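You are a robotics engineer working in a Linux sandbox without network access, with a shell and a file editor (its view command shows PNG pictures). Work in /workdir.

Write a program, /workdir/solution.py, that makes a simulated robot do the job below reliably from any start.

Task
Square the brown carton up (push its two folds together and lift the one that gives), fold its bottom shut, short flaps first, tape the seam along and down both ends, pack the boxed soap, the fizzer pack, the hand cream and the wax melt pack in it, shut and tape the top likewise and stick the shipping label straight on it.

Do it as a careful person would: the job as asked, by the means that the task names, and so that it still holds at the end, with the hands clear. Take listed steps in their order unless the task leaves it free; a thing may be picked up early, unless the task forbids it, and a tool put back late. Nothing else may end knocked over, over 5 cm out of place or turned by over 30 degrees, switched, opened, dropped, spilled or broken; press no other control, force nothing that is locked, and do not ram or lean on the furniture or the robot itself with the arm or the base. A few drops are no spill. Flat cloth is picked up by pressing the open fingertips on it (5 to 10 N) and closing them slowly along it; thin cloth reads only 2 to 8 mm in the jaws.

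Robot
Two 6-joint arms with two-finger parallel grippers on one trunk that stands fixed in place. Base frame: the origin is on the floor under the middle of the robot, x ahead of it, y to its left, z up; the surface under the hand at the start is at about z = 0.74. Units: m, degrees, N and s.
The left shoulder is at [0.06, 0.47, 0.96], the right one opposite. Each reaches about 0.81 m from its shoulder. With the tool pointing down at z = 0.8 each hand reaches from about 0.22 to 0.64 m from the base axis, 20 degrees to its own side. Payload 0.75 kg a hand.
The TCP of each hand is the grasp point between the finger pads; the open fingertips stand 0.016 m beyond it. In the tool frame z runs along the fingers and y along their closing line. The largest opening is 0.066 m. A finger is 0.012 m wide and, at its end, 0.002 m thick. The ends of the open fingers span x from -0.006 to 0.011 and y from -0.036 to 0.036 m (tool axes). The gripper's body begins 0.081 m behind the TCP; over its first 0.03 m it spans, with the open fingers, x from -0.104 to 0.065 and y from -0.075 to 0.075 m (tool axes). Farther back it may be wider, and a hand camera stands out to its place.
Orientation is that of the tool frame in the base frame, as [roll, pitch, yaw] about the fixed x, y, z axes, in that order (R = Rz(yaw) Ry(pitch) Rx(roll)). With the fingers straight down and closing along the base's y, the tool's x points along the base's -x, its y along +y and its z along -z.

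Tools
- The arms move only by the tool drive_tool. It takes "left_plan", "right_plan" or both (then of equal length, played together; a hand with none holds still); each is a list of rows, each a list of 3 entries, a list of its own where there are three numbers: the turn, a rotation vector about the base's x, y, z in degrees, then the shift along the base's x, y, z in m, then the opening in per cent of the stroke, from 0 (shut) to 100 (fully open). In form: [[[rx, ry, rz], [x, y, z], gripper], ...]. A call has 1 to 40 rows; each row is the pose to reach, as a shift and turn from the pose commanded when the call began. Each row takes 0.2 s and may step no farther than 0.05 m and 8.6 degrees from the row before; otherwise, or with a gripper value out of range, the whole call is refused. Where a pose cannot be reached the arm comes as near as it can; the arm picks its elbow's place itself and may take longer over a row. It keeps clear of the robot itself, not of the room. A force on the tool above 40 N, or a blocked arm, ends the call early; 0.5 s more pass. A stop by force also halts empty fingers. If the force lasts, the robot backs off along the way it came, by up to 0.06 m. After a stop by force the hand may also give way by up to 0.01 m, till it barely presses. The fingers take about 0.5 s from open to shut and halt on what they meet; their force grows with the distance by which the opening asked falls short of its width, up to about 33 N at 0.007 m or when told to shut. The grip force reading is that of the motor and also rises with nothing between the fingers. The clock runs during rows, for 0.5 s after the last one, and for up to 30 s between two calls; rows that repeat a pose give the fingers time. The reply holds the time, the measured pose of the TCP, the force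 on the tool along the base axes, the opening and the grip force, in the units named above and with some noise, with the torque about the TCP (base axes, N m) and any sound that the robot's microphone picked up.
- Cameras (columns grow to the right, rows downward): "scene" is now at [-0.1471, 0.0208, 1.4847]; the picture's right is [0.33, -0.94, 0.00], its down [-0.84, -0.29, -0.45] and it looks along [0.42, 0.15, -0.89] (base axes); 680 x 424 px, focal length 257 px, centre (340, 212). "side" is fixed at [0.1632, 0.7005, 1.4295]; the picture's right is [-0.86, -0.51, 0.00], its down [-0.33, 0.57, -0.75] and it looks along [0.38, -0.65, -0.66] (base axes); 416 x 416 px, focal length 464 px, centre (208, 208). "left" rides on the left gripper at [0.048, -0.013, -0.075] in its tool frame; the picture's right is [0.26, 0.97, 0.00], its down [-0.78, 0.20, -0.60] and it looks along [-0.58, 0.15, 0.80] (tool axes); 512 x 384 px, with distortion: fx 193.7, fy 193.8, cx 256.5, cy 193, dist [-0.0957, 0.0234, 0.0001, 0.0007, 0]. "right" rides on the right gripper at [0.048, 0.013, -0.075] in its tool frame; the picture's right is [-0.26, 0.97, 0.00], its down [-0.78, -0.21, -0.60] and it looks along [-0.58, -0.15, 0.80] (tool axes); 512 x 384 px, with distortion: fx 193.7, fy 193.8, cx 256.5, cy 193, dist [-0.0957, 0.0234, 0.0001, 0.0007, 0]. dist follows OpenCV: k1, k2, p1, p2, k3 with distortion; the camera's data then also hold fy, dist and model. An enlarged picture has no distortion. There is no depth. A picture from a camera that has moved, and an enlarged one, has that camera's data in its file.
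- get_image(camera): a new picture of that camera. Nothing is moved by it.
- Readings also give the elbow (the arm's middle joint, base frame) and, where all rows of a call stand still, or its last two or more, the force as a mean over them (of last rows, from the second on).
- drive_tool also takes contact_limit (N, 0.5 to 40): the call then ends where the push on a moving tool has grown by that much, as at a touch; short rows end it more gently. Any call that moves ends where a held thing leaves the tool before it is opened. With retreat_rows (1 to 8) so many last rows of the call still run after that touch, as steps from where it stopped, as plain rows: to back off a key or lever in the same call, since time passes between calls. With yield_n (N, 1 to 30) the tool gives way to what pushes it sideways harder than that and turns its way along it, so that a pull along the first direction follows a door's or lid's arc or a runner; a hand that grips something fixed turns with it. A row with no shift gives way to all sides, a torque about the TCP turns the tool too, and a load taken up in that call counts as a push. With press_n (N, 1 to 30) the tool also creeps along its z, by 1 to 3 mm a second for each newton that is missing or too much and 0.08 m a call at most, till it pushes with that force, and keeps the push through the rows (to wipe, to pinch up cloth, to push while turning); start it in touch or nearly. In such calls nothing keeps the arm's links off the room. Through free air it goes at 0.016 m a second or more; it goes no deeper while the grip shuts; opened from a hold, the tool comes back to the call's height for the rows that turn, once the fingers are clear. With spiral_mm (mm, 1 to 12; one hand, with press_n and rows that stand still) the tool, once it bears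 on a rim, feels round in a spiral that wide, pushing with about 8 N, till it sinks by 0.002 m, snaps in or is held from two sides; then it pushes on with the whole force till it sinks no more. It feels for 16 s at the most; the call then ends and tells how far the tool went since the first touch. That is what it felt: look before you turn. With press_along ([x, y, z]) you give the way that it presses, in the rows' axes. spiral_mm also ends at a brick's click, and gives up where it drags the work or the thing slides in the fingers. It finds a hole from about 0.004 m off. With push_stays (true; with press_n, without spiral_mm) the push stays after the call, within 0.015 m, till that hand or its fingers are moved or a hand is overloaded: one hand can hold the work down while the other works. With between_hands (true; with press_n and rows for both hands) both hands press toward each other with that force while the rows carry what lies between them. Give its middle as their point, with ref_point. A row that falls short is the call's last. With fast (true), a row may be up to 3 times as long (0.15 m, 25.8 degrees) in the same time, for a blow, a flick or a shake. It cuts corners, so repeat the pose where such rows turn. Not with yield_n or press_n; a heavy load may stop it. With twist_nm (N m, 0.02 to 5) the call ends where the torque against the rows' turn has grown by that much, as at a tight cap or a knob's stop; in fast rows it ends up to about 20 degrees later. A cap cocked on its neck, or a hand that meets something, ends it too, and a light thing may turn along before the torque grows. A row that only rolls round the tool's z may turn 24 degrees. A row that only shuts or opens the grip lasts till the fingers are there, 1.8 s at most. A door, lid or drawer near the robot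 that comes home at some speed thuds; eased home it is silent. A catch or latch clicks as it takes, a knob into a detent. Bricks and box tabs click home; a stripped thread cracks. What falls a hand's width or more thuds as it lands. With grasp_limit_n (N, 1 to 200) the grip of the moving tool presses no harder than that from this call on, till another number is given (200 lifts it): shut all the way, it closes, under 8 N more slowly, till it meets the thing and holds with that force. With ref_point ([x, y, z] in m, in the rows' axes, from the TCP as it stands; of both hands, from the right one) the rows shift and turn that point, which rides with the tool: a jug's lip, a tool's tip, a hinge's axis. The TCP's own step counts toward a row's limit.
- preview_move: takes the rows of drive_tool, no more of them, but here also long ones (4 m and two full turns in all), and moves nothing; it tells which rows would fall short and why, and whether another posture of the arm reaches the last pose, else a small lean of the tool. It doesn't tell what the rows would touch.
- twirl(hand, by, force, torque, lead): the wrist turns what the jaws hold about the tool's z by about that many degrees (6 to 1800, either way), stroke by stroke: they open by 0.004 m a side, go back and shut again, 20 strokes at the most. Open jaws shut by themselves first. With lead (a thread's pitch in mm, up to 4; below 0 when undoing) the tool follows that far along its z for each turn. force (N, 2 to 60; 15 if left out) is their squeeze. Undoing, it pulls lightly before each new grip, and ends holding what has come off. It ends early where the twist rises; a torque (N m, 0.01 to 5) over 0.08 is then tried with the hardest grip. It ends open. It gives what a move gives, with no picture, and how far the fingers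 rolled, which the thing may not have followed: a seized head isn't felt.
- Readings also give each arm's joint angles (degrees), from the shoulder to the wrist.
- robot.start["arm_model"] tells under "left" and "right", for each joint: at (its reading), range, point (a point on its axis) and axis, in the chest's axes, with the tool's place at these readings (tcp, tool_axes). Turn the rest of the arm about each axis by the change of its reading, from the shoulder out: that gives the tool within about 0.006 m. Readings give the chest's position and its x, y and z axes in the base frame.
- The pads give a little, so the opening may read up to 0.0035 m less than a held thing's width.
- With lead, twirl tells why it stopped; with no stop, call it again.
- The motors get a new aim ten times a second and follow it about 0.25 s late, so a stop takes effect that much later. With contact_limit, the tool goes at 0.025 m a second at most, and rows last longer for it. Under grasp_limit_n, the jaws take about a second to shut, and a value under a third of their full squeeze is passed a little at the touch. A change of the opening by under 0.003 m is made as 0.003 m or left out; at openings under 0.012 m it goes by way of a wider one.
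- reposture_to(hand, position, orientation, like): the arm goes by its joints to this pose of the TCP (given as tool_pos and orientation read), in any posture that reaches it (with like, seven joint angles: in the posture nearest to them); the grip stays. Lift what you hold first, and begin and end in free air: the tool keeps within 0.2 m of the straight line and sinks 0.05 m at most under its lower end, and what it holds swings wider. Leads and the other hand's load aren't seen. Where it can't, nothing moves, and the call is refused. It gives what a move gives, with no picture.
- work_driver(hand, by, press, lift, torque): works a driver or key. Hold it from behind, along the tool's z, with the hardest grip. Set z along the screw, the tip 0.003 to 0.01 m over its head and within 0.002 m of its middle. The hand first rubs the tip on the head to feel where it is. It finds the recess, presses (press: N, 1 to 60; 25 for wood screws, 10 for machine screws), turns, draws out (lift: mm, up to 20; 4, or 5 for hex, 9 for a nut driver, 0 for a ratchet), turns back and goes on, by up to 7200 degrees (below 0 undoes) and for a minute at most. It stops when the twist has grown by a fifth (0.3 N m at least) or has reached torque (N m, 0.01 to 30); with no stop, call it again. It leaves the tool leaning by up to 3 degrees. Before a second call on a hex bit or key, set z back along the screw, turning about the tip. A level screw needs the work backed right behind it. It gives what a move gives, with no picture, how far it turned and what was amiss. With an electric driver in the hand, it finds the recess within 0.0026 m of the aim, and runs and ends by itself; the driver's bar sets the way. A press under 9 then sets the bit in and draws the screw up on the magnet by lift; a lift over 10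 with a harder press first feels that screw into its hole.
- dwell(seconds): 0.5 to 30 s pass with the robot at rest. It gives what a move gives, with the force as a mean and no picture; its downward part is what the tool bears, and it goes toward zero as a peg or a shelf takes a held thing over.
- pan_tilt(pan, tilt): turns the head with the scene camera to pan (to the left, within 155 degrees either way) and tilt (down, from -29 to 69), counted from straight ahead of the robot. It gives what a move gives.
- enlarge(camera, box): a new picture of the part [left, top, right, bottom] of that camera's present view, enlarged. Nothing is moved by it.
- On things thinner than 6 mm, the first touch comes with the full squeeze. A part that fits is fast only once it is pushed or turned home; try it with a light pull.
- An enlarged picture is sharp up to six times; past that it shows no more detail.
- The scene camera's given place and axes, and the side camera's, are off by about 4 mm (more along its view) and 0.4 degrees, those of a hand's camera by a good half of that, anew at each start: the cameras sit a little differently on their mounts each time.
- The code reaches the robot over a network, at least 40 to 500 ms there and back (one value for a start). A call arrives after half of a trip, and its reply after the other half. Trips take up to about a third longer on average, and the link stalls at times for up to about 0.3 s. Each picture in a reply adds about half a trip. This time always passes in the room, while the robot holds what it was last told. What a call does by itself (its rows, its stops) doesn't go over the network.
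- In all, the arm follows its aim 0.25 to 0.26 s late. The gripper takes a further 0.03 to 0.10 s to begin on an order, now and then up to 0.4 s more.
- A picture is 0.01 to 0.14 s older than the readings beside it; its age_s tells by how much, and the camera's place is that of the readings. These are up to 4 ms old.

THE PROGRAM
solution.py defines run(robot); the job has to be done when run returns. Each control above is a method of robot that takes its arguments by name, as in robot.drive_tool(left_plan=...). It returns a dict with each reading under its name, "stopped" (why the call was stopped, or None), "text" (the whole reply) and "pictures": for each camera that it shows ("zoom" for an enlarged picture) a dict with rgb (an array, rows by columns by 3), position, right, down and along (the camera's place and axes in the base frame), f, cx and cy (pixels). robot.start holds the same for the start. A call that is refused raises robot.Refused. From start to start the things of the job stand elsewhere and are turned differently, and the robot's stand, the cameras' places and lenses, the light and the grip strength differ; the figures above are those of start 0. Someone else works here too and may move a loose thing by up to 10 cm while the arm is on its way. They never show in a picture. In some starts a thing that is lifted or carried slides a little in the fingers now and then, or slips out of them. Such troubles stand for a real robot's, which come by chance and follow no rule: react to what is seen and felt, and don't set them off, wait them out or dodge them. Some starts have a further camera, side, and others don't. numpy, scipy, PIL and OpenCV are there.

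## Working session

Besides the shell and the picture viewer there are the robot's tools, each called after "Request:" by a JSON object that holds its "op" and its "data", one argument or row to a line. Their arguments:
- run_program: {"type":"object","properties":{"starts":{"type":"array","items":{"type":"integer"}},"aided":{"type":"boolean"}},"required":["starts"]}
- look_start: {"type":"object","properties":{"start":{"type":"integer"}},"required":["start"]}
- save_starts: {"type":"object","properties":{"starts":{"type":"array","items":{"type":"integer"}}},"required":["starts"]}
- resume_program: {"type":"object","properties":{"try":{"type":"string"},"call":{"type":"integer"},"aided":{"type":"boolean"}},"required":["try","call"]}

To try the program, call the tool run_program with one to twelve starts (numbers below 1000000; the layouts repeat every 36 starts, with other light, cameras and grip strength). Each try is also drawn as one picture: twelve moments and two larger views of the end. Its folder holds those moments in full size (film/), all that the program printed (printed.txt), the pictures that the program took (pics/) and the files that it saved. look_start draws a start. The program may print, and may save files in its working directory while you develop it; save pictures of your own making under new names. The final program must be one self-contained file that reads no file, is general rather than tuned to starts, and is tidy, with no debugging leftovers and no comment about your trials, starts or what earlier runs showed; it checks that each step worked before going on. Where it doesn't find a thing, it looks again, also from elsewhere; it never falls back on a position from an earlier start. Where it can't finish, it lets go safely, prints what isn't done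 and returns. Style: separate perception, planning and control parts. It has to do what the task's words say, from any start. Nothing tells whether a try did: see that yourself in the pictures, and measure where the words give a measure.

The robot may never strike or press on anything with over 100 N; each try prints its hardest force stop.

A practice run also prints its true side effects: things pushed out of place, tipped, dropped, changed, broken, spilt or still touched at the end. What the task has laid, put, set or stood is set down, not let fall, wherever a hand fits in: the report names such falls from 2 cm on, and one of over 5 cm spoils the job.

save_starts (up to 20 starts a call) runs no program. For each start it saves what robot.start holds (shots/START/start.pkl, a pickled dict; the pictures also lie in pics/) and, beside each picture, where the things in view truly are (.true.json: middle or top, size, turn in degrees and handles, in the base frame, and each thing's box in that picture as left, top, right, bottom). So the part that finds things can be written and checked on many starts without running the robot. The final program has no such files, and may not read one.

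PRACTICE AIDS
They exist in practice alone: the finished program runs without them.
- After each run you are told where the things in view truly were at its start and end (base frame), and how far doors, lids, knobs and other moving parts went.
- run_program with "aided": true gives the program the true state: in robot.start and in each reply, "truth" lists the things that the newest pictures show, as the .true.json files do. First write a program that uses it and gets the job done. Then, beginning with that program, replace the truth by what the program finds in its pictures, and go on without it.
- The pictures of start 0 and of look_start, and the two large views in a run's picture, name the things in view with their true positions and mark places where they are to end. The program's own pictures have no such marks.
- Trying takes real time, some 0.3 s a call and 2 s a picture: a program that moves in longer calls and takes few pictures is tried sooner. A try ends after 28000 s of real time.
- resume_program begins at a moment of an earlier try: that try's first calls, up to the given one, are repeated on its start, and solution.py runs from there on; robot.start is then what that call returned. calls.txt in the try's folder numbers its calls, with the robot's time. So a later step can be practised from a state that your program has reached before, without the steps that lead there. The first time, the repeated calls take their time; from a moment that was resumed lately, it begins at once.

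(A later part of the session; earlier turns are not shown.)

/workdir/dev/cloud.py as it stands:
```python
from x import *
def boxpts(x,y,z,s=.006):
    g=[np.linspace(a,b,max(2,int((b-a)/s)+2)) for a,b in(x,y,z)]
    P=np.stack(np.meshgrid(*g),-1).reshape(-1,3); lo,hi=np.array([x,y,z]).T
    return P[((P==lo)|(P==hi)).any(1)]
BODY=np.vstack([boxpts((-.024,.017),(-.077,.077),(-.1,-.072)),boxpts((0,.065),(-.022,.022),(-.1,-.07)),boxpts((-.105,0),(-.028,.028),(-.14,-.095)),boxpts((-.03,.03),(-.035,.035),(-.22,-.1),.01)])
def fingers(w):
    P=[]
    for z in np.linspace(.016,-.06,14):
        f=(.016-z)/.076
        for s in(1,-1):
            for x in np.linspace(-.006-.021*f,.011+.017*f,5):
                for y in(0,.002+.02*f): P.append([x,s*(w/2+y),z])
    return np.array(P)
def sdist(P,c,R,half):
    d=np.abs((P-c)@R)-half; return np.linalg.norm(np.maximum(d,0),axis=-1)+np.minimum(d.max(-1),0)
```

```bash
cd /workdir && cat src/planning.py src/things.py
```

```text
from routes import *
import functools
import itertools

# ======================================================================
# Planning: where the work is done, and the ways there
# ======================================================================

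REACH = 0.604  # of the wrist from the shoulder
STIFFNESS = 700.0  # N/m of an arm, roughly
ROOM = 0.012  # a margin with which a plan is taken at once
PARK = np.array([-25.0, -15, 100, 0, 85, -25])
SEAM_YAW = 45.0
PACK_PLACES = {"boxed soap": (-0.046, -0.032), "fizzer pack": (-0.046, 0.036), "hand cream": (0.046, -0.038),
               "wax melt pack": (0.046, 0.03)}  # along and across the carton
WRIST_BEND = {"left": 1, "right": -1}  # for the squeeze


class Bench:
    """What is known of the things on the bench; a thing that is held or packed is not listed."""

    def __init__(self, things, edge):
        self.things, self.edge = things, edge
        packs = [things[name] for name in PACKS]
        things["board"], things["feeder"] = board(packs), feeder(things["label"])
        side = max(0.38, things["board"].blocks()[0].skin(1)[:, 1].max() + 0.02)
        things["unknown"] = Thing([span((0.4, 1), (side, 1), (TABLE, 0.84)), span((0.66, 1), (side + 0.04, 1), (TABLE, 0.97)),
                                   span((0.8, 1), (-0.3, 0.2), (TABLE, 1.05))], np.zeros(3), np.eye(3))

    def solids(self, *left_out):
        """The blocks of all things but the named ones."""
        return all_blocks(thing for name, thing in self.things.items() if name not in left_out) + [ROBOT_PLATE]


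def clearance(points, blocks):
    """The least distance of points from blocks, up to 0.1 m."""
    middle = points.mean(0)
    least, radius = 0.1, np.linalg.norm(points - middle, axis=1).max()
    for block in blocks:
        if block.distance(middle) - radius < least:
            least = min(least, block.distance(points).min())
    return least


def skin_of(blocks, spacing=0.015):
    return np.vstack([block.skin(spacing) for block in blocks])


@functools.lru_cache(None)
def hand_skin(opening):
    return [skin_of(parts, 0.018) for parts in hand_parts(opening / 100 * STROKE)]


def arm_clearance(hand, q, opening, blocks, load=None):
    """How far an arm, and the points of its load in tool axes, are from blocks, and the hand's body from the table."""
    p, R, joints, _ = arm_chain(hand, q)
    body, fingers = (p + points @ R.T for points in hand_skin(round(opening)))
    points = np.vstack([body, fingers] + ([] if load is None else [p + load @ R.T]))
    return min(body[:, 2].min() - TABLE, clearance(points, blocks), clearance(np.linspace(*joints[2:4], 8), blocks) - 0.035)


def posture_for(hand, waypoint, bend=1):
    return nearest_posture(hand, waypoint[0], waypoint[1], np.array([0, 0, 0, 0, 900.0 * bend, 0]))


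def margin(hand, waypoints, blocks, load=None, bend=1):
    """How far a hand stays, at waypoints, from its limits and from blocks."""
    least = 0.1
    for p, R, opening, push in waypoints:
        wrist = p - WRIST_TO_TCP * R[:, 2] - shoulder(hand)
        spare = REACH - max(norm(wrist), norm(wrist + push / STIFFNESS))
        if spare < 0:
            return spare - 0.05
        q = posture_for(hand, (p, R), bend)
        angles = min(joint_margin(q) - 3, abs(q[4]) - 12)
        least = min(least, 2 * spare, 0.002 * angles, arm_clearance(hand, q, opening, blocks, load))
    return least


def rows_margin(rows, blocks, bends=None):
    return min(margin(hand, waypoints, blocks, bend=bends[hand] if bends else 1) for hand, waypoints in route_of(rows).items())


def choose(options, margins, enough=ROOM):
    """The first option whose margins, of which there is a series, are all enough; else the one with the most."""
    best, most = None, -np.inf
    for option in options:
        least = np.inf
        for value in margins(option):
            least = min(least, value)
            if least <= most:
                break
        if least > most + 0.001:
            best, most = option, least
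        if most >= enough:
            break
    return best, most


def spots(xs, ys, yaws, liked, liked_yaw):
    """Places (x, y) and yaws on a grid, those nearest to the liked ones first."""
    options = [(np.array([x, y]), yaw) for x, y, yaw in itertools.product(xs, ys, yaws)]
    return sorted(options, key=lambda o: norm(o[0] - liked[:2]) + 0.002 * abs(o[1] - liked_yaw))


def carton_clearance(carton, blocks):
    return clearance(skin_of(carton.blocks(), 0.03), blocks)


def tube_from(carton):
    """Where the opened carton is to lie, so that the right hand reaches far enough over it."""
    crease, left = lower_crease(carton, -1), carton.axes[:, 0]
    return lying_carton(crease + (LENGTH / 2 - np.clip(crease[1] + 0.015, 0, 0.12)) * left, carton.yaw, 90)


def plan_opening(bench):
    """Where the flat carton is slid to be squared up."""
    now, blocks, floors = bench.things["carton"], bench.solids("carton"), dict.fromkeys(HANDS, 0.0)
    ground = blocks[:-1]

    def margins(flat):
        tube = tube_from(flat)
        yield margin("right", [right_fold(flat, 2, 0.003, 0.012), overfolding(tube, 135)], ground)
        yield margin("left", [left_stop(flat, 0.001, 0.012), left_stop(flat, 0.03, 0.012)], ground)
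        yield rows_margin([opening(flat, floors, 30, 20, 0), opening(flat, floors, 80, 8, 0), sliding(flat)], ground)
        yield min(carton_clearance(flat, ground), carton_clearance(tube, blocks)) + 0.004
        yield carton_clearance(between(now, flat, 0.5), ground) + ROOM

    nearest = max(0.33, bench.edge + 0.07)
    options = spots(nearest + 0.015 * np.arange(6), np.arange(-0.1, 0.17, 0.015), (90, 83, 97, 76),
                    np.array([nearest, min(now.place[1], 0.07)]), 90)
    return choose((lying_carton(spot, yaw, 2) for spot, yaw in options), margins)


def gun_margins(tool, tilt, blocks):
    """Margins for taking the gun up from where it lies."""
    grasp = gun_grasp(tool, tilt)
    yield margin("left", [grasp, raised(grasp, 0.05 * Z)], blocks)


def drag_tilt(hand, *poses):
    """How far a hand has to lean to reach the top of a thing in each of its poses; None if it cannot."""
    for tilt in range(20, 61, 5):
        if margin(hand, [dragging(hand, pose, tilt, 0, -12 * Z) for pose in poses], []) > 0.006:
            return tilt
    return None


def gun_options(bench, may_drag=True):
    """Poses in which the gun lies or to which it can be dragged, each with a tilt for taking it and a margin."""
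    now, blocks = bench.things["gun"], bench.solids("gun", "carton")
    places = spots(np.arange(0.46, 0.66, 0.02), np.arange(-0.16, 0.07, 0.02), (0, 10, 20), now.place, 0)
    options = []
    for tool in [now] + [now.moved(np.r_[spot, now.place[2]], rot_z(angle) @ now.axes) for spot, angle in places if may_drag]:
        rooms = {tilt: min(gun_margins(tool, tilt, blocks)) for tilt in (50, 40, 30)}
        way = np.inf
        if tool is not now and max(rooms.values()) > 0:
            way = min(clearance(skin_of(between(now, tool, part).blocks()), blocks) for part in (0.5, 1))
            way = way if drag_tilt("right", now, tool) else 0
        options += [(tool, tilt, min(room, way)) for tilt, room in rooms.items() if min(room, way) > 0]
    return options


def plan_gun(options, carton):
    """The option of gun_options to use beside the standing carton."""
    blocks = carton.folded(90, 45).blocks()

    def margins(option):
        tool, tilt, room = option
        yield room
        yield clearance(skin_of(tool.blocks()), blocks) - 0.01
        yield from gun_margins(tool, tilt, blocks)
        if tool is not options[0][0] and drag_tilt("right", tool):
            yield margin("right", [dragging("right", tool, drag_tilt("right", tool))], blocks)

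    return choose(options, margins)


def usual_hold():
    """How the gun hangs in the left hand."""
    tool = gun(np.zeros(3), np.eye(3))
    return in_hand(tool, *gun_grasp(tool, 57)[:2])


def in_hand(thing, p, R):
    return thing.moved(R.T @ (thing.place - p), R.T @ thing.axes)


def plan_standing(bench, shut):
    """Where the lying carton is stood up, with its lower flaps shut or not."""
    lying, blocks = bench.things["carton"], bench.solids("carton")
    lasting = bench.solids("carton", "gun", *(PACKS if shut else ()))[:-1]
    guns, held = gun_options(bench), usual_hold()
    load = skin_of(held.blocks(), 0.025)

    def margins(carton):
        yield margin("right", [holding_shut(carton, 0.07, 0, 16, 45), holding_shut(carton, 0.07, 0.07)], blocks)
        yield carton_clearance(carton.folded(0, -60 * shut), blocks) - 0.005
        yield rows_margin([short_flaps(carton, 0), long_flaps(carton, -60 * shut), long_flaps(carton, 90)], blocks)
        yield min(carton_clearance(rolled(lying, carton, angle), blocks[:-1]) for angle in (40, 60, 75))
        yield margin("right", [rolling(lying, carton, angle) for angle in (45, 90)], blocks)
        yield margin("left", [taping(carton, held, -0.145, -0.06, 90), taping(carton, held, 0.14, -0.058, 33),
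                              taping(carton, held, 0.16, -0.05, 58)], lasting, load)
        yield plan_gun(guns, carton)[1]

    nearest = max(0.335, bench.edge + 0.085)
    options = spots(nearest + 0.015 * np.arange(5), np.arange(-0.09, 0.13, 0.015), (SEAM_YAW,), np.array([nearest, 0.06]), SEAM_YAW)
    return choose((standing_carton(spot, yaw, 90 * shut) for spot, yaw in options), margins)


def plan_lying(bench):
    """Where the carton, standing with its taped bottom up, is laid down."""
    standing, blocks = bench.things["carton"], bench.solids("carton")[:-1]

    def margins(lying):
        poses = [tipped(standing, lying, carried, angle, 0) for carried, angle in ((1, 90), (1, 60), (1, 0), (0.5, 0))]
        for pose in poses:
            yield rows_margin([squeezing(pose), squeezing(pose, 0.02)], blocks, WRIST_BEND)
        yield margin("right", [rolling(lying, standing, 0)], blocks)
        yield min(carton_clearance(pose, blocks) for pose in poses)

    nearest = max(0.335, bench.edge + 0.07)
    options = spots(nearest + 0.015 * np.arange(6), np.arange(-0.06, 0.2, 0.015), (90, 80, 70, 100), np.array([nearest, 0.09]), 90)
    return choose((lying_carton(spot, yaw, 90, [[0] * 4, [90] * 4]) for spot, yaw in options), margins)


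def plan_view(hand, point, facing, blocks):
    """A pose from which a hand's camera sees a point, best of all from the side of a direction."""
    options = [touch(point - distance * axes[:, 2], axes, 100) for swing in (0, 30, -30, 60, -60) for tilt in (45, 30, 60)
               for distance in (0.14, 0.2) for spin in (0, 180) for axes in [tilted(rot_z(swing) @ -facing, tilt) @ rot_z(spin)]]
    return choose(options, lambda option: [margin(hand, [option], blocks)], 0.025)


def plan_pack_grasp(item, blocks):
    """A waypoint from which the left hand takes a pack, and the pack's pose in the shut hand."""
    size = 2 * item.parts[0].half
    sides = [k for k in range(3) if size[k] < 0.055 and abs(item.axes[2, k]) < 0.5]
    options = sorted(itertools.product(sides, (1, -1), (25, 12, 35), (0, 8, -8, 15, -15), (0, 10, -10, 20, -20)),
                     key=lambda o: abs(o[2] - 25) + 2 * abs(o[3]) + 1.2 * abs(o[4]))

    def margins(option):
        grasp = pack_grasp(item, *option)
        yield margin("left", [grasp, raised(grasp, 0.04 * Z)], blocks)

    option, room = choose(options, margins, 0.005)
    return (pack_grasp(item, *option), in_hand(item, *pack_grasp(item, *option[:3])[:2])), room


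def plan_pack_drag(item, blocks):
    """A place, nearer to the left shoulder, from which a pack can be taken."""
    inward = unit(on_table(shoulder("left")) - on_table(item.place))
    options = [item.shifted(distance * rot_z(swing) @ inward, 0) for distance in (0.04, 0.06, 0.08, 0.11, 0.14) for swing in (0, 25, -25)]

    def margins(goal):
        yield min(clearance(skin_of(between(item, goal, part).blocks()) + 0.01 * Z, blocks) for part in (0.3, 0.6, 1))
        yield plan_pack_grasp(goal, blocks)[1]

    return choose(options, margins, 0.005)


def plan_pack_place(name, held, carton, blocks):
    """The waypoints that bring a held pack down to its place in the carton, and its pose there."""
    end, side = PACK_PLACES[name]
    along, aside = np.sign(end) * carton.axes[:, 0], np.sign(side) * carton.axes[:, 1]
    across = held.axes[:, np.abs(held.axes[1]).argmax()]
    longest = held.axes[:, 0] * np.sign(held.axes[0, 0] * -1 + held.axes[2, 0] * 0.3)
    flat = np.column_stack([along, np.cross(Z, along), Z]) @ np.column_stack(
        [longest, across * np.sign(across[1]), np.cross(longest, across * np.sign(across[1]))]).T
    middle = carton.at(np.array([end, side, CARD / 2 - SHORT_HINGE]))

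    def lowered(lean, pitch):
        R = turn(np.cross(aside, Z), lean) @ turn(np.cross(Z, along), pitch) @ flat
        item = held.moved(middle + np.abs((R @ held.axes)[2]) @ held.parts[0].half * Z, R @ held.axes)
        p = item.place - R @ held.place
        inward = carton.place - middle
        inward[2] = 0
        return [(p + height * Z + part * inward, R, None, 0 * Z) for height, part in ((0.2, 0.45), (0.08, 0.25), (0.03, 0), (0, 0))]

    def margins(waypoints):
        yield margin("left", [(p, R, 75, push) for p, R, _, push in waypoints], blocks)

    waypoints, room = choose((lowered(lean, pitch) for pitch in (0, 10, 20, -10, 30) for lean in (16, 22)), margins, 0.004)
    return (waypoints, held.moved(middle + np.abs((flat @ held.axes)[2]) @ held.parts[0].half * Z, flat @ held.axes)), room


def lifted(q, angle):
    """A posture with the whole arm swung up at the shoulder."""
    return q - angle * np.eye(6)[1]


def plan_transit(hand, start, goal, opening, blocks, load=None):
    """Postures through which an arm gets from one posture to another without touching blocks."""
    def room(q):
        p, R = forward(hand, q)
        return min(arm_clearance(hand, q, opening, blocks, load), (p + R @ TIP)[2] - TABLE)

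    ends = np.array([start, goal])
    rooms = np.array([room(start), room(goal)])

    def margins(way):
        for a, b in zip([start] + way, way):
            for q in np.linspace(a, b, int(np.abs(b - a).max() / 5) + 2)[1:]:
                allowed = np.minimum(rooms - 0.003 + 0.001 * np.abs(q - ends).max(1), 0.025).min()
                yield room(q) - allowed

    ways = [[goal]]
    for angle in (8, 16, 28):
        ways += [[lifted(start, angle), goal], [lifted(goal, angle), goal], [lifted(start, angle), lifted(goal, angle), goal]]
    ways += [[lifted(start, angle), PARK, lifted(goal, angle), goal] for angle in (0, 16, 28)]
    return choose(ways, margins, 0)
from geometry import *

# ======================================================================
# The things of the job
# ======================================================================

TABLE = 0.74
LENGTH, WIDTH, HEIGHT, FLAP, CARD = 0.22, 0.15, 0.101, 0.075, 0.0035  # the carton, inside its creases
SHORT_HINGE, LONG_HINGE = 0.047, 0.051  # from the middle of the walls
BOARD = 0.008
PACKS = {"boxed soap": (0.078, 0.050, 0.030), "fizzer pack": (0.078, 0.042, 0.038),
         "hand cream": (0.085, 0.036, 0.032), "wax melt pack": (0.070, 0.052, 0.026)}
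LABEL_SIZE = (0.114, 0.076, 0.0004)
FEEDER_TOP = TABLE + 0.075
ROLLER, ROLLER_RADIUS = np.array([0.104, -0.0613, 0.0]), 0.0125  # from the roll's middle; x runs to the gun's nose
HANDLE_Y = -0.0265
GUN_HEIGHT = TABLE + 0.029


class Block:
    """A box, or a cylinder about its z axis."""

    def __init__(self, centre, size, axes=np.eye(3), colour=None, is_round=False):
        self.centre, self.half, self.axes = np.asarray(centre, float), np.asarray(size, float) / 2, axes
        self.colour, self.is_round = colour, is_round

    def placed(self, origin, axes=np.eye(3)):
        return Block(origin + axes @ self.centre, 2 * self.half, axes @ self.axes, self.colour, self.is_round)

    def distance(self, points):
        """How far points are from the block; negative inside it."""
        d = np.abs((points - self.centre) @ self.axes)
        if self.is_round:
            d = np.stack([np.hypot(d[..., 0], d[..., 1]), d[..., 2]], -1) - self.half[1:]
        else:
            d = d - self.half
        return np.linalg.norm(np.maximum(d, 0), axis=-1) + np.minimum(d.max(-1), 0)

    def hides(self, points, eye):
        """Whether the block stands between the eye and each point."""
        start, way = (points - self.centre) @ self.axes, (eye - points) @ self.axes + 1e-9
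        half = np.maximum(self.half - 0.0003, 1e-5)
        a, b = (-half - start) / way, (half - start) / way
        near, far = np.minimum(a, b), np.maximum(a, b)
        if self.is_round:
            speed = (way[:, :2] ** 2).sum(1)
            closest = -(start * way)[:, :2].sum(1) / speed
            inside = (half[0] ** 2 - (start[:, :2] ** 2).sum(1)) / speed + closest ** 2
            chord = np.sign(inside) * np.sqrt(np.abs(inside))
            near[:, :2], far[:, :2] = (closest - chord)[:, None], (closest + chord)[:, None]
        return np.maximum(near.max(1), 0) < np.minimum(far.min(1), 1)

    def edges(self, spacing):
        """Points along the edges, and the edges' directions."""
        points, directions = [], []
        if self.is_round:
            angles = np.arange(0, 2 * np.pi, spacing / self.half[0])
            ring = np.column_stack([np.cos(angles), np.sin(angles), 0 * angles])
            points, directions = [(ring + Z) * self.half, (ring - Z) * self.half], [np.cross(Z, ring)] * 2
        for k in range(0 if self.is_round else 3):
            count = int(2 * self.half[k] / spacing)
            for a, b in ((1, 1), (1, -1), (-1, 1), (-1, -1)):
                line = np.column_stack([(np.arange(count) * 2 + 1.0) / max(count, 1) - 1, [a] * count, [b] * count])
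                points.append(np.roll(line, k, 1) * self.half)
                directions.append(np.tile(np.eye(3)[k], (count, 1)))
        return self.centre + np.vstack(points) @ self.axes.T, np.vstack(directions) @ self.axes.T

    def skin(self, spacing):
        """Points spread over the surface."""
        grid = np.stack(np.meshgrid(*[np.linspace(-1, 1, int(2 * h / spacing) + 2) for h in self.half]), -1).reshape(-1, 3)
        grid = grid[np.abs(grid).max(1) == 1]
        if self.is_round:
            grid[:, :2] *= (np.abs(grid[:, :2]).max(1) / np.maximum(np.hypot(grid[:, 0], grid[:, 1]), 1e-9))[:, None]
        return self.centre + (grid * self.half) @ self.axes.T


def span(x, y, z, **traits):
    """The box between two values of each coordinate."""
    low, high = np.array([x, y, z]).T
    return Block((low + high) / 2, high - low, **traits)


def cylinder(centre, radius, low, high, **traits):
    return Block([centre[0], centre[1], (low + high) / 2], [2 * radius, 2 * radius, high - low], is_round=True, **traits)


class Thing:
    """Blocks in their own frame, and where that frame is."""

    def __init__(self, parts, place, axes):
        self.parts, self.place, self.axes = parts, np.asarray(place, float), axes

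    def blocks(self):
        return [part.placed(self.place, self.axes) for part in self.parts]

    def at(self, point):
        return self.place + self.axes @ point

    def moved(self, place, axes=None):
        other = copy.copy(self)
        other.place, other.axes = np.asarray(place, float), self.axes if axes is None else axes
        return other

    def shifted(self, shift, angle, axis=Z):
        return self.moved(self.place + shift, turn(axis, angle) @ self.axes)

    @property
    def yaw(self):
        return heading(self.axes[:, 0])


class Carton(Thing):
    """A tube of four walls about the z axis, x along the long ones, with four flaps at each end.

    shear is the angle between the walls; flaps[end][wall] is how far a flap is folded in, where end 1 is
    at +z and the walls are at +x, -x (short) and +y, -y (long).
    """

    def __init__(self, place, axes, shear=90.0, flaps=np.zeros((2, 4))):
        self.shear, self.flaps = shear, np.array(flaps, float)
        slant = np.array([-cosd(shear), sind(shear), 0])
        sides = [(X * LENGTH / 2, slant, WIDTH), (-X * LENGTH / 2, -slant, WIDTH),
                 (slant * WIDTH / 2, -X, LENGTH), (-slant * WIDTH / 2, X, LENGTH)]
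        walls, self.leaves = [], {}
        for k, (middle, along, length) in enumerate(sides):
            out = np.cross(along, Z)
            middle = middle + out * CARD / 2
            walls.append(Block(middle, (length, CARD, HEIGHT), np.column_stack([along, -out, Z])))
            for end, way in enumerate((-Z, Z)):
                flap = cosd(self.flaps[end, k]) * way - sind(self.flaps[end, k]) * out
                hinge = middle + way * (SHORT_HINGE if k < 2 else LONG_HINGE)
                self.leaves[end, k] = Block(hinge + flap * FLAP / 2, (length - 0.006, CARD, FLAP),
                                            np.column_stack([along, np.cross(flap, along), flap]))
        super().__init__(walls + list(self.leaves.values()), place, axes)

    def changed(self, shear=None, flaps=None):
        """The same carton with other angles, still resting on the table if it lies."""
        shear = self.shear if shear is None else shear
        lift = (sind(shear) - sind(self.shear)) * WIDTH / 2 * self.axes[2, 1]
        return Carton(self.place + lift * Z, self.axes, shear, self.flaps if flaps is None else flaps)

    def folded(self, short, long):
        """The same carton with the flaps of the upper end at other angles."""
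        return self.changed(flaps=[self.flaps[0], [short, short, long, long]])


def lying_carton(spot, yaw, shear, flaps=np.zeros((2, 4))):
    """The carton on a long wall; with yaw 90 its end 1 points away from the robot."""
    along = rot_z(yaw) @ X
    height = TABLE + CARD + WIDTH / 2 * sind(shear)
    return Carton([spot[0], spot[1], height], np.column_stack([along, Z, np.cross(along, Z)]), shear, flaps)


def standing_carton(spot, yaw, lower_flaps, upper_flaps=(0, 0, 0, 0)):
    """The carton on one end, whose flaps are all shut (90) or all straight (0)."""
    height = TABLE + LONG_HINGE + (CARD / 2 if lower_flaps else FLAP)
    return Carton([spot[0], spot[1], height], rot_z(yaw), 90.0, [[lower_flaps] * 4, upper_flaps])


def gun(place, axes):
    return Thing([span((-0.19, -0.06), (HANDLE_Y - 0.01, HANDLE_Y + 0.01), (-0.014, 0.014), colour="red"),
                  cylinder((0, 0), 0.054, -0.024, 0.024, colour="tape"), cylinder((0, 0), 0.0375, -0.023, 0.0245, colour="red"),
                  cylinder(ROLLER, ROLLER_RADIUS, -0.025, 0.025)], place, axes)


def pack(name, place, axes):
    return Thing([Block(np.zeros(3), PACKS[name], colour=name)], place, axes)


def label(place, axes):
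    return Thing([Block(np.zeros(3), LABEL_SIZE, colour="white")], place, axes)


def feeder(shipping_label):
    """The feeder under a label that has not been taken yet."""
    return Thing([span((-0.033, 0.085), (-0.06, 0.06), (-0.075, -0.001))], shipping_label.place, shipping_label.axes)


def board(packs):
    """The board under packs that have not been taken yet."""
    middle = np.mean([one.place for one in packs], 0)
    yaw = np.degrees(np.angle(sum(np.exp(2j * np.radians(one.yaw)) for one in packs))) / 2
    return Thing([Block(np.zeros(3), (0.2, 0.15, BOARD))], [middle[0], middle[1], TABLE + BOARD / 2], rot_z(yaw))


def hand_parts(width):
    """The gripper in its tool frame: the body, then the fingers."""
    body = [span((-0.024, 0.017), (-0.077, 0.077), (-0.1, -0.072)), span((0, 0.065), (-0.022, 0.022), (-0.1, -0.07)),
            span((-0.105, 0), (-0.028, 0.028), (-0.14, -0.095)), cylinder((0, 0), 0.035, -0.235, -0.1)]
    fingers = [span(x, sorted([side * width / 2, side * (width / 2 + thick)]), z) for side in (1, -1)
               for x, thick, z in (((-0.008, 0.013), 0.005, (-0.005, 0.016)), ((-0.016, 0.019), 0.013, (-0.035, -0.005)),
                                   ((-0.027, 0.028), 0.022, (-0.072, -0.035)))]
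    return body, fingers


def limb(start, end, radius):
    return Block((start + end) / 2, (2 * radius, 2 * radius, norm(end - start) + radius),
                 frame_zx(end - start, np.cross(end - start, Z)), is_round=True)


def arm_blocks(hand, q, width):
    p, R, joints, _ = arm_chain(hand, q)
    return ([part.placed(p, R) for parts in hand_parts(width) for part in parts]
            + [limb(joints[2], joints[3], 0.035), limb(joints[1], joints[2], 0.04)])


ROBOT_PLATE = span((-0.2, 0.178), (-0.56, 0.56), (0.775, 0.835))


def all_blocks(things):
    return [block for thing in things for block in thing.blocks()]
```

```bash
cd /workdir && cat src/fitting.py src/finding.py; sed -n 1,110p src/vision.py
```

```text
from vision import *
from things import *

# ======================================================================
# Perception: fitting the shapes of things to pictures
# ======================================================================

COLOURS = {  # a hue as seen from that of the bench: its direction, the tolerance of that, its least and greatest distance
    "boxed soap": (-94, 14, 0.35, 3), "fizzer pack": (139, 15, 0.55, 3), "hand cream": (50, 15, 0.4, 3),
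    "wax melt pack": (82, 16, 0.5, 3), "red": (7, 19, 0.45, 3), "tape": (-65, 16, 0.17, 3), "white": (127, 24, 0.22, 0.56)}
FAINT = 0.012  # slope of the logarithm of brightness below which an edge fades out


def hues(rgb):
    """Logarithms of red and of blue against green."""
    level = np.log(np.asarray(rgb, np.float32) + 8)
    return level[..., ::2] - level[..., 1:2]


def bench_hue(views):
    """The hue of the bench top, which tells a camera's colour cast."""
    x, y = np.meshgrid(np.linspace(0.3, 0.65, 40), np.linspace(-0.15, 0.3, 40))
    points = np.dstack([x, y, np.full_like(x, TABLE)])
    colours = np.vstack([view.sample(points)[view.inside(view.project(points))] for view in views])
    return np.median(hues(colours[colours.max(1) > 60]), 0)


def blurred(image, sigma):
    return cv2.GaussianBlur(image, (0, 0), sigma) if sigma > 0.4 else image


class Sight:
    """What a picture shows of edges and colours; screens are the blocks of the arms in front of its camera."""

    def __init__(self, view, cast, screens=()):
        self.view, self.screens, self.cache = view, list(screens), {}
        smooth = blurred(view.rgb.astype(np.float32), 0.7)
        hue = (hues(smooth) - cast) @ [1, 1j]
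        self.hue, self.tint = np.degrees(np.angle(hue)), np.abs(hue)
        self.clear = np.ones(smooth.shape[:2], np.float32)
        if view.camera in HANDS:
            dark = cv2.morphologyEx((view.rgb.max(2) < 60).astype(np.uint8), cv2.MORPH_OPEN, np.ones((9, 9)))
            self.clear -= cv2.dilate(dark, np.ones((7, 7)))
        gx, gy = (cv2.Scharr(np.log(smooth + 20), -1, *order, scale=1 / 32) for order in ((1, 0), (0, 1)))
        xx, yy, xy = (gx * gx).mean(2), (gy * gy).mean(2), (gx * gy).mean(2)
        self.slopes = np.dstack([xx - yy, 2 * xy]) * (self.clear / (2 * blurred(xx + yy, 2.0) + FAINT ** 2))[..., None]

    def field(self, colour, blur):
        """A colour's mask, or without a colour the edges as vectors of twice their angle, blurred by some pixels."""
        sigma = 2 ** (np.round(2 * np.log2(max(blur, 0.3))) / 2)
        if (colour, sigma) not in self.cache:
            if colour is None:
                image = (blurred(self.slopes, sigma) - blurred(self.slopes, 3 * sigma + 6)) * np.hypot(1, sigma / 1.5)
            else:
                direction, tolerance, least, most = COLOURS[colour]
                mask = (np.abs(wrap(self.hue - direction)) < tolerance) & (self.tint > least) & (self.tint < most)
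                image = blurred(mask * self.clear, sigma)
            self.cache[colour, sigma] = image.astype(np.float32)
        return self.cache[colour, sigma]

    def shown(self, points, blocks):
        """Which points are in the picture and hidden by none of the blocks."""
        pixels = self.view.project(points)
        shown = self.view.inside(pixels, 2)
        shown[shown] = self.clear[tuple(pixels[shown].astype(int).T[::-1])] > 0
        for block in blocks + self.screens:
            shown[shown] = ~block.hides(points[shown], self.view.place)
        return shown

    def read(self, colour, points, shifts, blur):
        """A field's values at the points, for each of the shifts; the blur is in metres."""
        own = ((points - self.view.place) @ self.view.axes).astype(np.float32)
        moves = (shifts @ self.view.axes).astype(np.float32)
        column, row = self.view.pixels_of(*(own[:, k] + moves[:, k, None] for k in range(3)))
        image = self.field(colour, blur * self.view.focal[0] / np.linalg.norm(own, axis=1).mean())
        return cv2.remap(image, column - 0.5, row - 0.5, cv2.INTER_LINEAR)


class Match:
    """How well some sights show a thing, near a given pose."""

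    def __init__(self, sights, thing, others=(), only=None, spacing=0.005):
        blocks = thing.blocks()
        chosen = blocks if only is None else [part.placed(thing.place, thing.axes) for part in only]
        hiding = blocks + list(others)
        points, directions = (np.vstack(k) for k in zip(*[block.edges(spacing) for block in chosen]))
        self.centre, self.lines, self.patches = thing.place, [], []
        self.radius = np.linalg.norm(points - thing.place, axis=1).max()
        for sight in sights:
            shown = sight.shown(points, hiding)
            if shown.any():
                self.lines.append((sight, points[shown], directions[shown]))
            for block in chosen:
                skin = block.skin(1.5 * spacing) if block.colour else np.zeros((0, 3))
                shown = sight.shown(skin, hiding)
                if shown.any():
                    self.patches.append((sight, skin[shown], block.colour))
        self.count = sum(len(line[1]) for line in self.lines)

    def turned(self, points, G):
        return self.centre + (points - self.centre) @ G.T

    def edge_support(self, shifts=np.zeros((1, 3)), G=np.eye(3), blur=0.001):
        total = np.zeros(len(shifts))
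        for sight, points, directions in self.lines:
            points = self.turned(points, G)
            run = (sight.view.project(points + 0.001 * directions @ G.T) - sight.view.project(points)) @ [1, 1j]
            across = -(run / np.maximum(np.abs(run), 1e-9)) ** 2
            slopes = sight.read(None, points, shifts, blur)
            total += slopes.reshape(len(shifts), -1) @ np.column_stack([across.real, across.imag]).astype(np.float32).ravel()
        return total / max(self.count, 1)

    def colour_support(self, shifts=np.zeros((1, 3)), G=np.eye(3), blur=0.001):
        total = sum(sight.read(colour, self.turned(points, G), shifts, blur).sum(1) for sight, points, colour in self.patches)
        return np.zeros(len(shifts)) + total / max(sum(len(patch[1]) for patch in self.patches), 1)

    def support(self, *pose):
        return self.edge_support(*pose) + 0.5 * self.colour_support(*pose)


def grid(reach, step):
    return np.arange(-round(reach / step), round(reach / step) + 1) * step


def best_poses(match, plane, reach, swing, step, keep=1):
    """The shifts and turns in a plane (axes) that fit best, out of a grid with that step."""
    shifts = np.stack(np.meshgrid(grid(reach, step), grid(reach, step)), -1).reshape(-1, 2) @ plane[:, :2].T
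    angles = grid(swing, np.degrees(1.3 * step / match.radius))
    scores = np.array([match.support(shifts, turn(plane[:, 2], angle), 0.7 * step) for angle in angles])
    poses = []
    for _ in range(keep):
        i, j = np.unravel_index(scores.argmax(), scores.shape)
        poses.append((shifts[j], angles[i]))
        scores[max(i - 3, 0):i + 4, np.linalg.norm(shifts - shifts[j], axis=1) < 3.5 * step] = -np.inf
    return poses


def refine(sights, thing, others=(), plane=np.eye(3), step=0.002):
    """The pose near the given one that fits best, with its support."""
    while step > 0.0002:
        match = Match(sights, thing, others)
        (shift, angle), = best_poses(match, plane, 3 * step, np.degrees(3.9 * step / match.radius), step)
        thing, step = thing.shifted(shift, angle, plane[:, 2]), step / 2.5
    return thing, float(Match(sights, thing, others).support()[0])


def search(sights, thing, reach, swing, others=(), plane=np.eye(3), keep=3):
    """The pose within a reach (m) and a swing (degrees) of the given one that fits best, with its support."""
    step = float(np.clip(reach / 12, 0.002, 0.005))
    poses = best_poses(Match(sights, thing, others, spacing=0.012), plane, reach, swing, step, keep)
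    return max((refine(sights, thing.shifted(shift, angle, plane[:, 2]), others, plane, 0.6 * step) for shift, angle in poses),
               key=lambda fit: fit[1])


def blobs(sight, colour, height, least):
    """Where patches of a colour, larger than an area, lie if they are at that height; the largest first."""
    count, _, stats, middles = cv2.connectedComponentsWithStats((sight.field(colour, 2) > 0.5).astype(np.uint8))
    places = sight.view.on_plane(middles[1:], height * Z)
    areas = stats[1:, cv2.CC_STAT_AREA] * (np.linalg.norm(places - sight.view.place, axis=1) / sight.view.focal[0]) ** 2
    return [places[i] for i in np.argsort(-areas) if areas[i] > least]
from fitting import *

# ======================================================================
# Perception: finding the things of the job
# ======================================================================

CARTON_SEEN, THING_SEEN = 0.12, 0.55  # the least support for a fit
PACK_ATTITUDES = [np.eye(3), turn(X, 90), turn(Y, 90)]


def best_fit(fits, least):
    """The thing of the fit (thing, support) with the most support, or None if that is too little."""
    thing, support = max(fits, key=lambda fit: fit[1], default=(None, 0))
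    return thing if support >= least else None


def find_flat_carton(sights, others):
    return best_fit([search(sights, lying_carton((0.37, 0.05), 90, 2), 0.2, 40, others, keep=6)], CARTON_SEEN)


def find_carton(sights, others, guesses):
    """The carton, in one of the guessed states and not far from the guessed place."""
    fits = [search(sights, guess, reach, swing, others) for guess in guesses for reach, swing in ((0.015, 6), (0.12, 24))]
    return best_fit(fits, CARTON_SEEN)


def find_gun(sights, others):
    hubs = blobs(sights[0], "red", GUN_HEIGHT + 0.026, 0.0008)[:4]
    return best_fit([search(sights, gun(hub - 0.026 * Z, np.eye(3)), 0.02, 180, others, keep=1) for hub in hubs], THING_SEEN)


def find_label(sights, others):
    spots = blobs(sights[0], "white", FEEDER_TOP, 0.002)[:4]
    return best_fit([search(sights, label(spot, np.eye(3)), 0.02, 90, others, keep=1) for spot in spots], THING_SEEN)


def find_pack(name, sights, others, floors, attitudes=PACK_ATTITUDES[:1]):
    """A pack that rests at one of the heights in floors, in one of the attitudes."""
    fits = []
    for floor in floors:
        for axes in attitudes:
            height = np.abs(axes[2]) @ PACKS[name]
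            for spot in blobs(sights[0], name, floor + 0.7 * height, 0.0005)[:3]:
                fits.append(search(sights, pack(name, np.r_[spot[:2], floor + height / 2], axes), 0.016, 90, others, keep=1))
    return best_fit(fits, THING_SEEN)


def find_bench_edge(sight):
    """How far ahead the bench top begins, or at least is seen to."""
    x, y = np.meshgrid(np.arange(0.15, 0.33, 0.002), np.linspace(-0.1, 0.25, 30))
    level = np.median(sight.view.sample(np.dstack([x, y, np.full_like(x, TABLE)]))[..., 0], 0)
    return float(x[0, level < 0.7 * np.median(level[-15:])].max(initial=0.15))


def fit_angle(sights, make, angles, parts, others):
    """The angle for which the chosen parts of the thing make(angle) fit best."""
    def score(angle, blur):
        thing = make(angle)
        match = Match(sights, thing, others, parts(thing))
        return (match.edge_support(blur=blur)[0] - CARTON_SEEN) * match.count

    rough = max(angles, key=lambda angle: score(angle, 0.002))
    return float(max(rough + np.arange(-2, 2.1, 1.0), key=lambda angle: score(angle, 0.001)))


def fit_shear(sights, carton, others, angles):
    return carton.changed(shear=fit_angle(sights, carton.changed, angles, lambda thing: None, others))


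def fit_flaps(sights, carton, others, walls, angles):
    """The carton with the upper flaps of these walls as the sights show them."""
    for wall in walls:
        def with_flap(angle):
            flaps = carton.flaps.copy()
            flaps[1, wall] = angle
            return carton.changed(flaps=flaps)

        carton = with_flap(fit_angle(sights, with_flap, angles, lambda thing: [thing.leaves[1, wall]], others))
    return carton


def tape_cover(sights, carton, others):
    """How much of the near wall's, the top's and the far wall's stretch of the seam shows tape; nan where unseen."""
    top, end = LONG_HINGE + CARD / 2 + 0.001, LENGTH / 2 + CARD + 0.001
    down, along = top - np.linspace(0.008, 0.034, 14), np.linspace(-0.105, 0.105, 43)
    cover = []
    for x, z in ((-end, down), (along, top), (end, down)):
        taped = seen = 0
        for y in (-0.008, 0.008):
            points = carton.place + np.column_stack(np.broadcast_arrays(x, y, z)) @ carton.axes.T
            for sight in sights:
                shown = points[sight.shown(points, carton.blocks() + others)]
                if len(shown):
                    taped, seen = taped + sight.read("tape", shown, np.zeros((1, 3)), 0.001).sum(), seen + len(shown)
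        cover.append(taped / seen if seen > 8 else np.nan)
    return np.array(cover)
from control import *
import cv2
from scipy import sparse
from scipy.sparse.linalg import spsolve

# ======================================================================
# Perception: cameras and their calibration
# ======================================================================


class View:
    """A picture with the place, axes (right, down, along) and lens of its camera."""

    def __init__(self, camera, picture):
        self.camera = camera
        self.rgb = np.asarray(picture["rgb"])
        self.place = np.array(picture["position"], float)
        self.axes = Rotation.from_matrix(np.column_stack([picture[k] for k in ("right", "down", "along")])).as_matrix()
        self.told = self.place, self.axes
        self.joints = None
        self.focal = np.array([picture["f"], picture.get("fy", picture["f"])])
        self.middle = np.array([picture["cx"], picture["cy"]])
        self.dist = np.array(picture.get("dist", np.zeros(5)), float)
        self.size = np.array(self.rgb.shape[1::-1])

    def pixels_of(self, x, y, depth):
        """Column and row of points that are given in the camera's axes."""
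        depth = np.maximum(depth, 1e-3)
        x, y = x / depth, y / depth
        if self.dist.any():
            k1, k2, p1, p2, k3 = self.dist.tolist()
            r = np.minimum(x * x + y * y, 9)
            s = 1 + r * (k1 + r * (k2 + r * k3))
            x, y = x * s + 2 * p1 * x * y + p2 * (r + 2 * x * x), y * s + p1 * (r + 2 * y * y) + 2 * p2 * x * y
        return float(self.middle[0]) + float(self.focal[0]) * x, float(self.middle[1]) + float(self.focal[1]) * y

    def project(self, points):
        return np.stack(self.pixels_of(*np.moveaxis((np.asarray(points, float) - self.place) @ self.axes, -1, 0)), -1)

    def own_rays(self, pixels):
        """Unit rays through pixels, in the camera's axes."""
        flat = ((np.asarray(pixels, float) - self.middle) / self.focal).reshape(-1, 1, 2)
        if self.dist.any():
            flat = cv2.undistortPointsIter(flat, np.eye(3), self.dist, None, None, (cv2.TERM_CRITERIA_COUNT, 20, 0))
        rays = np.column_stack([flat[:, 0], np.ones(len(flat))])
        return (rays / np.linalg.norm(rays, axis=1, keepdims=True)).reshape(np.shape(pixels)[:-1] + (3,))

    def on_plane(self, pixels, point, normal=Z):
        rays = self.own_rays(pixels) @ self.axes.T
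        return self.place + rays * ((point - self.place) @ normal / (rays @ normal))[..., None]

    def inside(self, pixels, margin=1):
        return ((pixels > margin) & (pixels < self.size - margin)).all(-1)

    def sample(self, points, image=None):
        """Colours (or values of an image of the picture's size) where a grid of points shows."""
        uv = (self.project(points) - 0.5).astype(np.float32)
        return cv2.remap(self.rgb if image is None else image, uv[..., 0], uv[..., 1], cv2.INTER_LINEAR,
                         borderMode=cv2.BORDER_REPLICATE)


class Cameras:
    """Takes pictures and puts their cameras where they truly are."""

    def __init__(self, robot, arms):
        self.robot, self.arms = robot, arms
        self.error = {camera: np.zeros(6) for camera in HANDS + ("scene",)}  # shift (m) and turn (degrees)
        self.mount, self.whole = {}, None
        for h in HANDS:
            p, R = arms.read_pose(h)
            view = View(h, robot.start["pictures"][h])
            self.mount[h] = R.T @ (view.place - p), R.T @ view.axes

    def locate(self, view):
        error = self.error[view.camera]
        if view.camera in HANDS:
            p, R = forward(view.camera, view.joints + self.arms.zero[view.camera])
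            offset, axes = self.mount[view.camera]
            view.place, view.axes = p + R @ (offset + error[:3]), R @ turn(error[3:]) @ axes
        else:
            view.place, view.axes = view.told[0] + error[:3], turn(error[3:]) @ view.told[1]
        return view

    def take(self, camera, box=None):
        if box is None:
            view = View(camera, self.robot.get_image(camera=camera)["pictures"][camera])
        else:
            view = View(camera, self.robot.enlarge(camera=camera, box=[int(round(b)) for b in box])["pictures"]["zoom"])
        if camera in HANDS:
            offset, axes = self.mount[camera]
            R = view.axes @ axes.T
            view.joints = nearest_posture(camera, view.place - R @ offset, R, self.arms.read_joints(camera))
        elif box is None:
            self.whole = view
        return self.locate(view)

    def close_up(self, point, width):
        """The scene camera's enlarged picture of a patch that wide round a point."""
        whole = self.locate(self.whole)
        half = min(0.5, whole.focal[0] * width / norm(point - whole.place) / whole.size[0] / 2) * whole.size
        middle = np.clip(whole.project(point), half, whole.size - half)
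        return self.take("scene", np.r_[middle - half, middle + half])


def features(view):
    """Rays and descriptors of the picture's distinct spots, leaving out the robot's dark hands."""
    dark = cv2.morphologyEx((view.rgb.max(2) < 70).astype(np.uint8), cv2.MORPH_OPEN, np.ones((7, 7)))
    mask = 1 - cv2.dilate(dark, np.ones((11, 11))) if view.camera in HANDS else None
    grey = cv2.cvtColor(view.rgb, cv2.COLOR_RGB2GRAY)
    spots, marks = cv2.SIFT_create(1200, contrastThreshold=0.02).detectAndCompute(grey, mask)
```

View /workdir/runs/068_start11/film.png

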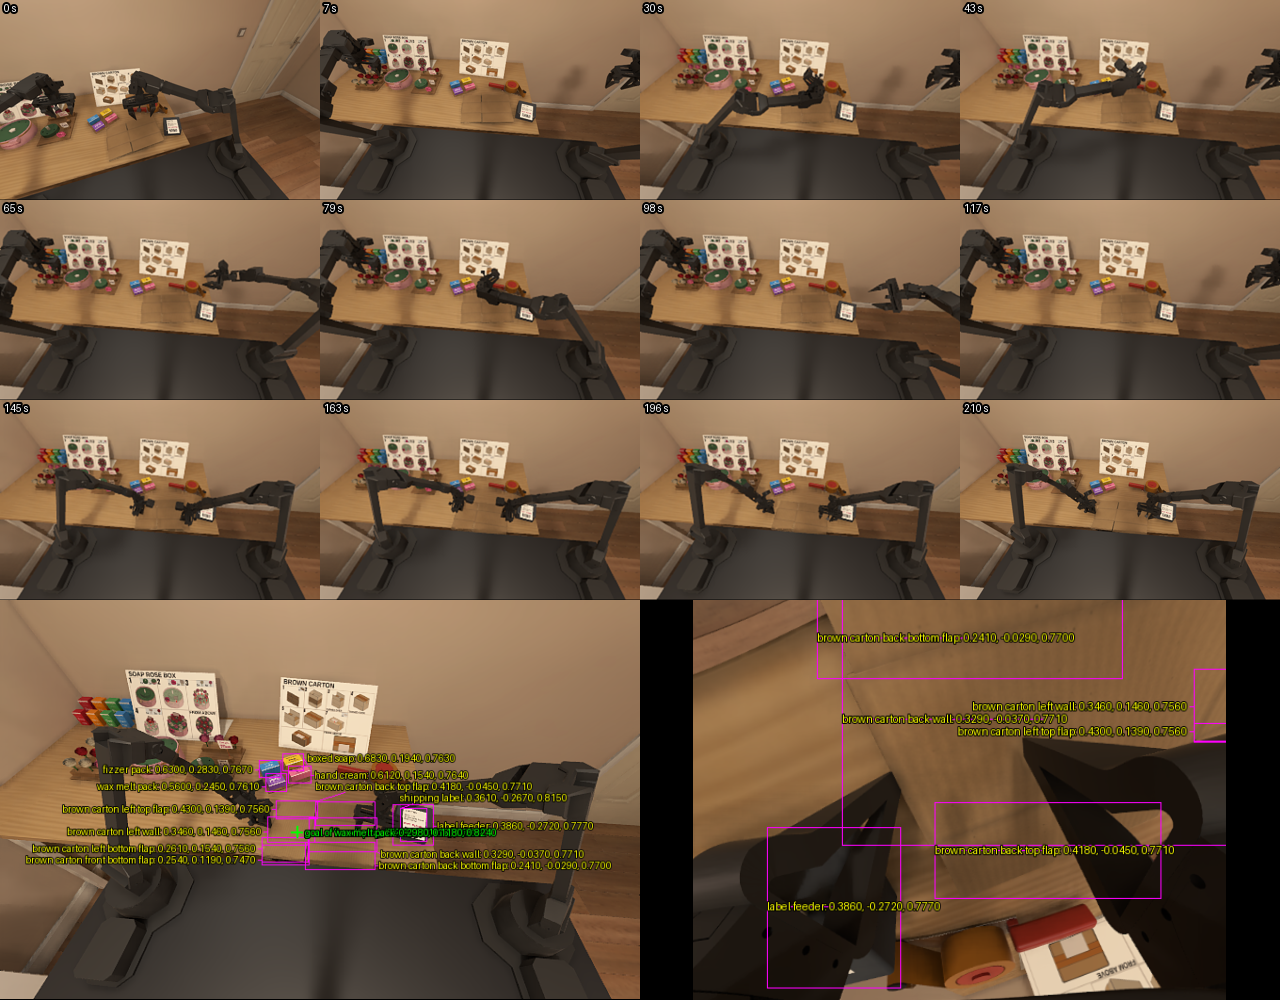

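```bash
cd /workdir && sed -n 72,92p runs/068_start11/calls.txt | cut -c1-260; sed -n 1,60p dev/st.py | cut -c1-240
```

```text
72 178.5 s enlarge
73 181.5 s drive_tool
74 183.2 s drive_tool
75 184.8 s drive_tool
76 186.4 s drive_tool
77 188.7 s drive_tool
78 190.7 s drive_tool
79 192.6 s drive_tool
80 194.2 s drive_tool
81 195.8 s drive_tool
82 197.5 s drive_tool
83 199.5 s drive_tool
84 201.5 s drive_tool
85 204.0 s drive_tool
86 205.6 s drive_tool
87 207.3 s drive_tool
88 208.9 s drive_tool
89 210.0 s drive_tool
from x import *
T=np.array([.0025,0,.016])
def go(b,rows,**k): return b.move(**{h:[r[h] for r in rows] for h in rows[0]},**k)
def look(b,tag,M,w=.55): b.cams.close_up(M,w); b.state(tag)
def roll_up(b,M0,l0,M1,l1,h='right',below=.127):
    g0,g1=heading(l0)-90,heading(l1)-90; s=SIDE[h]
    def row(phi,ph,clear,back=0,g=0,psi=25):
        f=phi/90; G=rot_z(np.interp(phi,[35,85],[g0,g1]))
        M=M0+(M1-M0)*np.clip((phi-20)/70,0,1)+.015*sind(2*phi)*X; M[2]=TABLE+clear+below*sind(phi)+.0785*cosd(phi)
        H=M+G@rot_y(phi)@np.array([-.0505,0,.0765]); A=G@rot_y(ph); z=A@rot_z(-s*psi)@X
        return (H+A@np.array([-.0635,0,0])-back*z,frame_zx(z,s*G@Y),g)
    r=row(0,12,-.006,.045,100); b.travel(**{h:[(r[0]+.06*Z+.12*s*Y,r[1],100)]})
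    b.move(**{h:[(r[0]+.06*Z,r[1]),r]}); b.settle(h)
    b.move(**{h:[row(0,12,-.006,0,100)]},step=.01); b.move(**{h:[row(0,12,-.006,0,0)]},hold=4); print('w',b.width(h))
    b.move(**{h:[row(f,max(f,12),min(.018,f/800)) for f in range(5,91,5)]})
    b.move(**{h:[row(90,90,.003)]},step=.004); b.rep(h)
    b.move(**{h:[row(90,90,.003,0,50)]},hold=3); b.move(**{h:[row(90,90,0,.06,50)]})
def short_flaps(b,M,l,RIM=.913,wait=10,most=145):
    w=np.cross(l,Z)
    def push(a,r=None,off=0,F=0):
        o={}; r=r or np.interp(a,[40,110],[.055,.042])
        for h in HANDS:
            d=-SIDE[h]*l; u=sind(a)*d+cosd(a)*Z; n=-cosd(a)*d+sind(a)*Z
            R=turn(l,-np.interp(a,[0,90],[5,12]))@thin_frame(d,np.interp(a,[0,90,120,140,155,170],[27,22,18,9,1,-7]),-w)
            o[h]=(at(np.r_[M[:2],RIM]+.022*w-.112*d+r*u+(.003+off)*n,R,T),R,0,-F*n)
        return o
    r=push(0,.11,.04); b.travel(left=[r['left']],right=[r['right']])
    go(b,[push(0,off=.015)]); b.settle(*HANDS)
    go(b,[push(t,F=np.interp(t,[0,40],[1,4])) for t in range(0,most+1,5)],step=.006,hold=2)
    b.reply=b.robot.dwell(seconds=wait); look(b,'over',M)
    go(b,[push(t) for t in range(most-5,74,-10)]+[push(75,off=.06),push(20,.12,.06)],step=.01); look(b,'short',M)
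def long_flaps(b,M,l,RIM=.917,wait=10,a0=0):
    w=np.cross(l,Z)
    def push(a,r=.055,off=0,F=0):
        o={}
        for h in HANDS:
            d=SIDE[h]*w; u=sind(a)*d+cosd(a)*Z; n=-cosd(a)*d+sind(a)*Z
            R=turn(np.cross(-Z,d),np.interp(a,[-70,0,90],[56,25,8]))@tilt_frame(-SIDE[h]*l,35)@rot_z(180*(h=='left'))
            o[h]=(at(np.r_[M[:2],RIM]-.0765*d+r*u+(.003+off)*n,R,T),R,0,-F*n)
        return o
    r=push(0,.13,.03-a0*.0016); b.travel(left=[r['left']],right=[r['right']])
    if a0: go(b,[push(a0,.11,.02)])
    go(b,[push(a0,off=.015)]); b.settle(*HANDS)
    F=lambda t:np.interp(t,[a0,a0+30,0,30] if a0 else [0,30],[1,3,4,6] if a0 else [1,6])
    if a0: go(b,[push(t,F=F(t)) for t in range(a0,1,5)],step=.005); look(b,'0',M)
    go(b,[push(t,F=F(t)) for t in range(0,41,5)],step=.005); look(b,'40',M)
    if norm(b.pose('left')[0]-b.aimed('left')[0])>.02: raise SystemExit
    go(b,[push(t,F=F(t)) for t in range(45,91,5)],step=.005); b.reply=b.robot.dwell(seconds=wait); look(b,'90',M)
    go(b,[push(t) for t in range(85,29,-10)]+[push(30,.1,.04)],step=.008); look(b,'long',M)
from cloud import BODY,fingers,boxpts,sdist
from scipy.spatial import cKDTree
ROL=np.array([.141,-.051,0]); PG=np.array([-.048,-.0175,0]); RG=tilt_frame(X,50)@rot_z(180)
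def disc(c,r,z=(-.029,.029)): return np.array([[c[0]+r*cosd(a),c[1]+r*sind(a),k] for a in range(0,360,15) for k in np.linspace(*z,5)])
GUN=np.vstack([disc((.037,.009),.054),disc((.141,-.051),.012),boxpts((-.154,-.024),(-.028,-.007),(-.015,.015),.01),boxpts((-.03,.135),(-.05,-.02),(-.029,-.027),.01)])
def armcloud(h,q,w,gun=False):
    p,R,pts,_=arm_chain(h,q); P=[p+np.vstack([BODY,fingers(w)])@R.T]
    if gun: P.append(p+((GUN-PG)@RG)@R.T)
    a,e=pts[3],pts[2]; u=unit(e-a); v=unit(np.cross(u,Z)); n=np.cross(u,v)
    P.append([a+t*(e-a)+.035*(cosd(k)*v+sind(k)*n) for t in np.linspace(0,1,12) for k in range(0,360,45)])
    return np.vstack(P)
```

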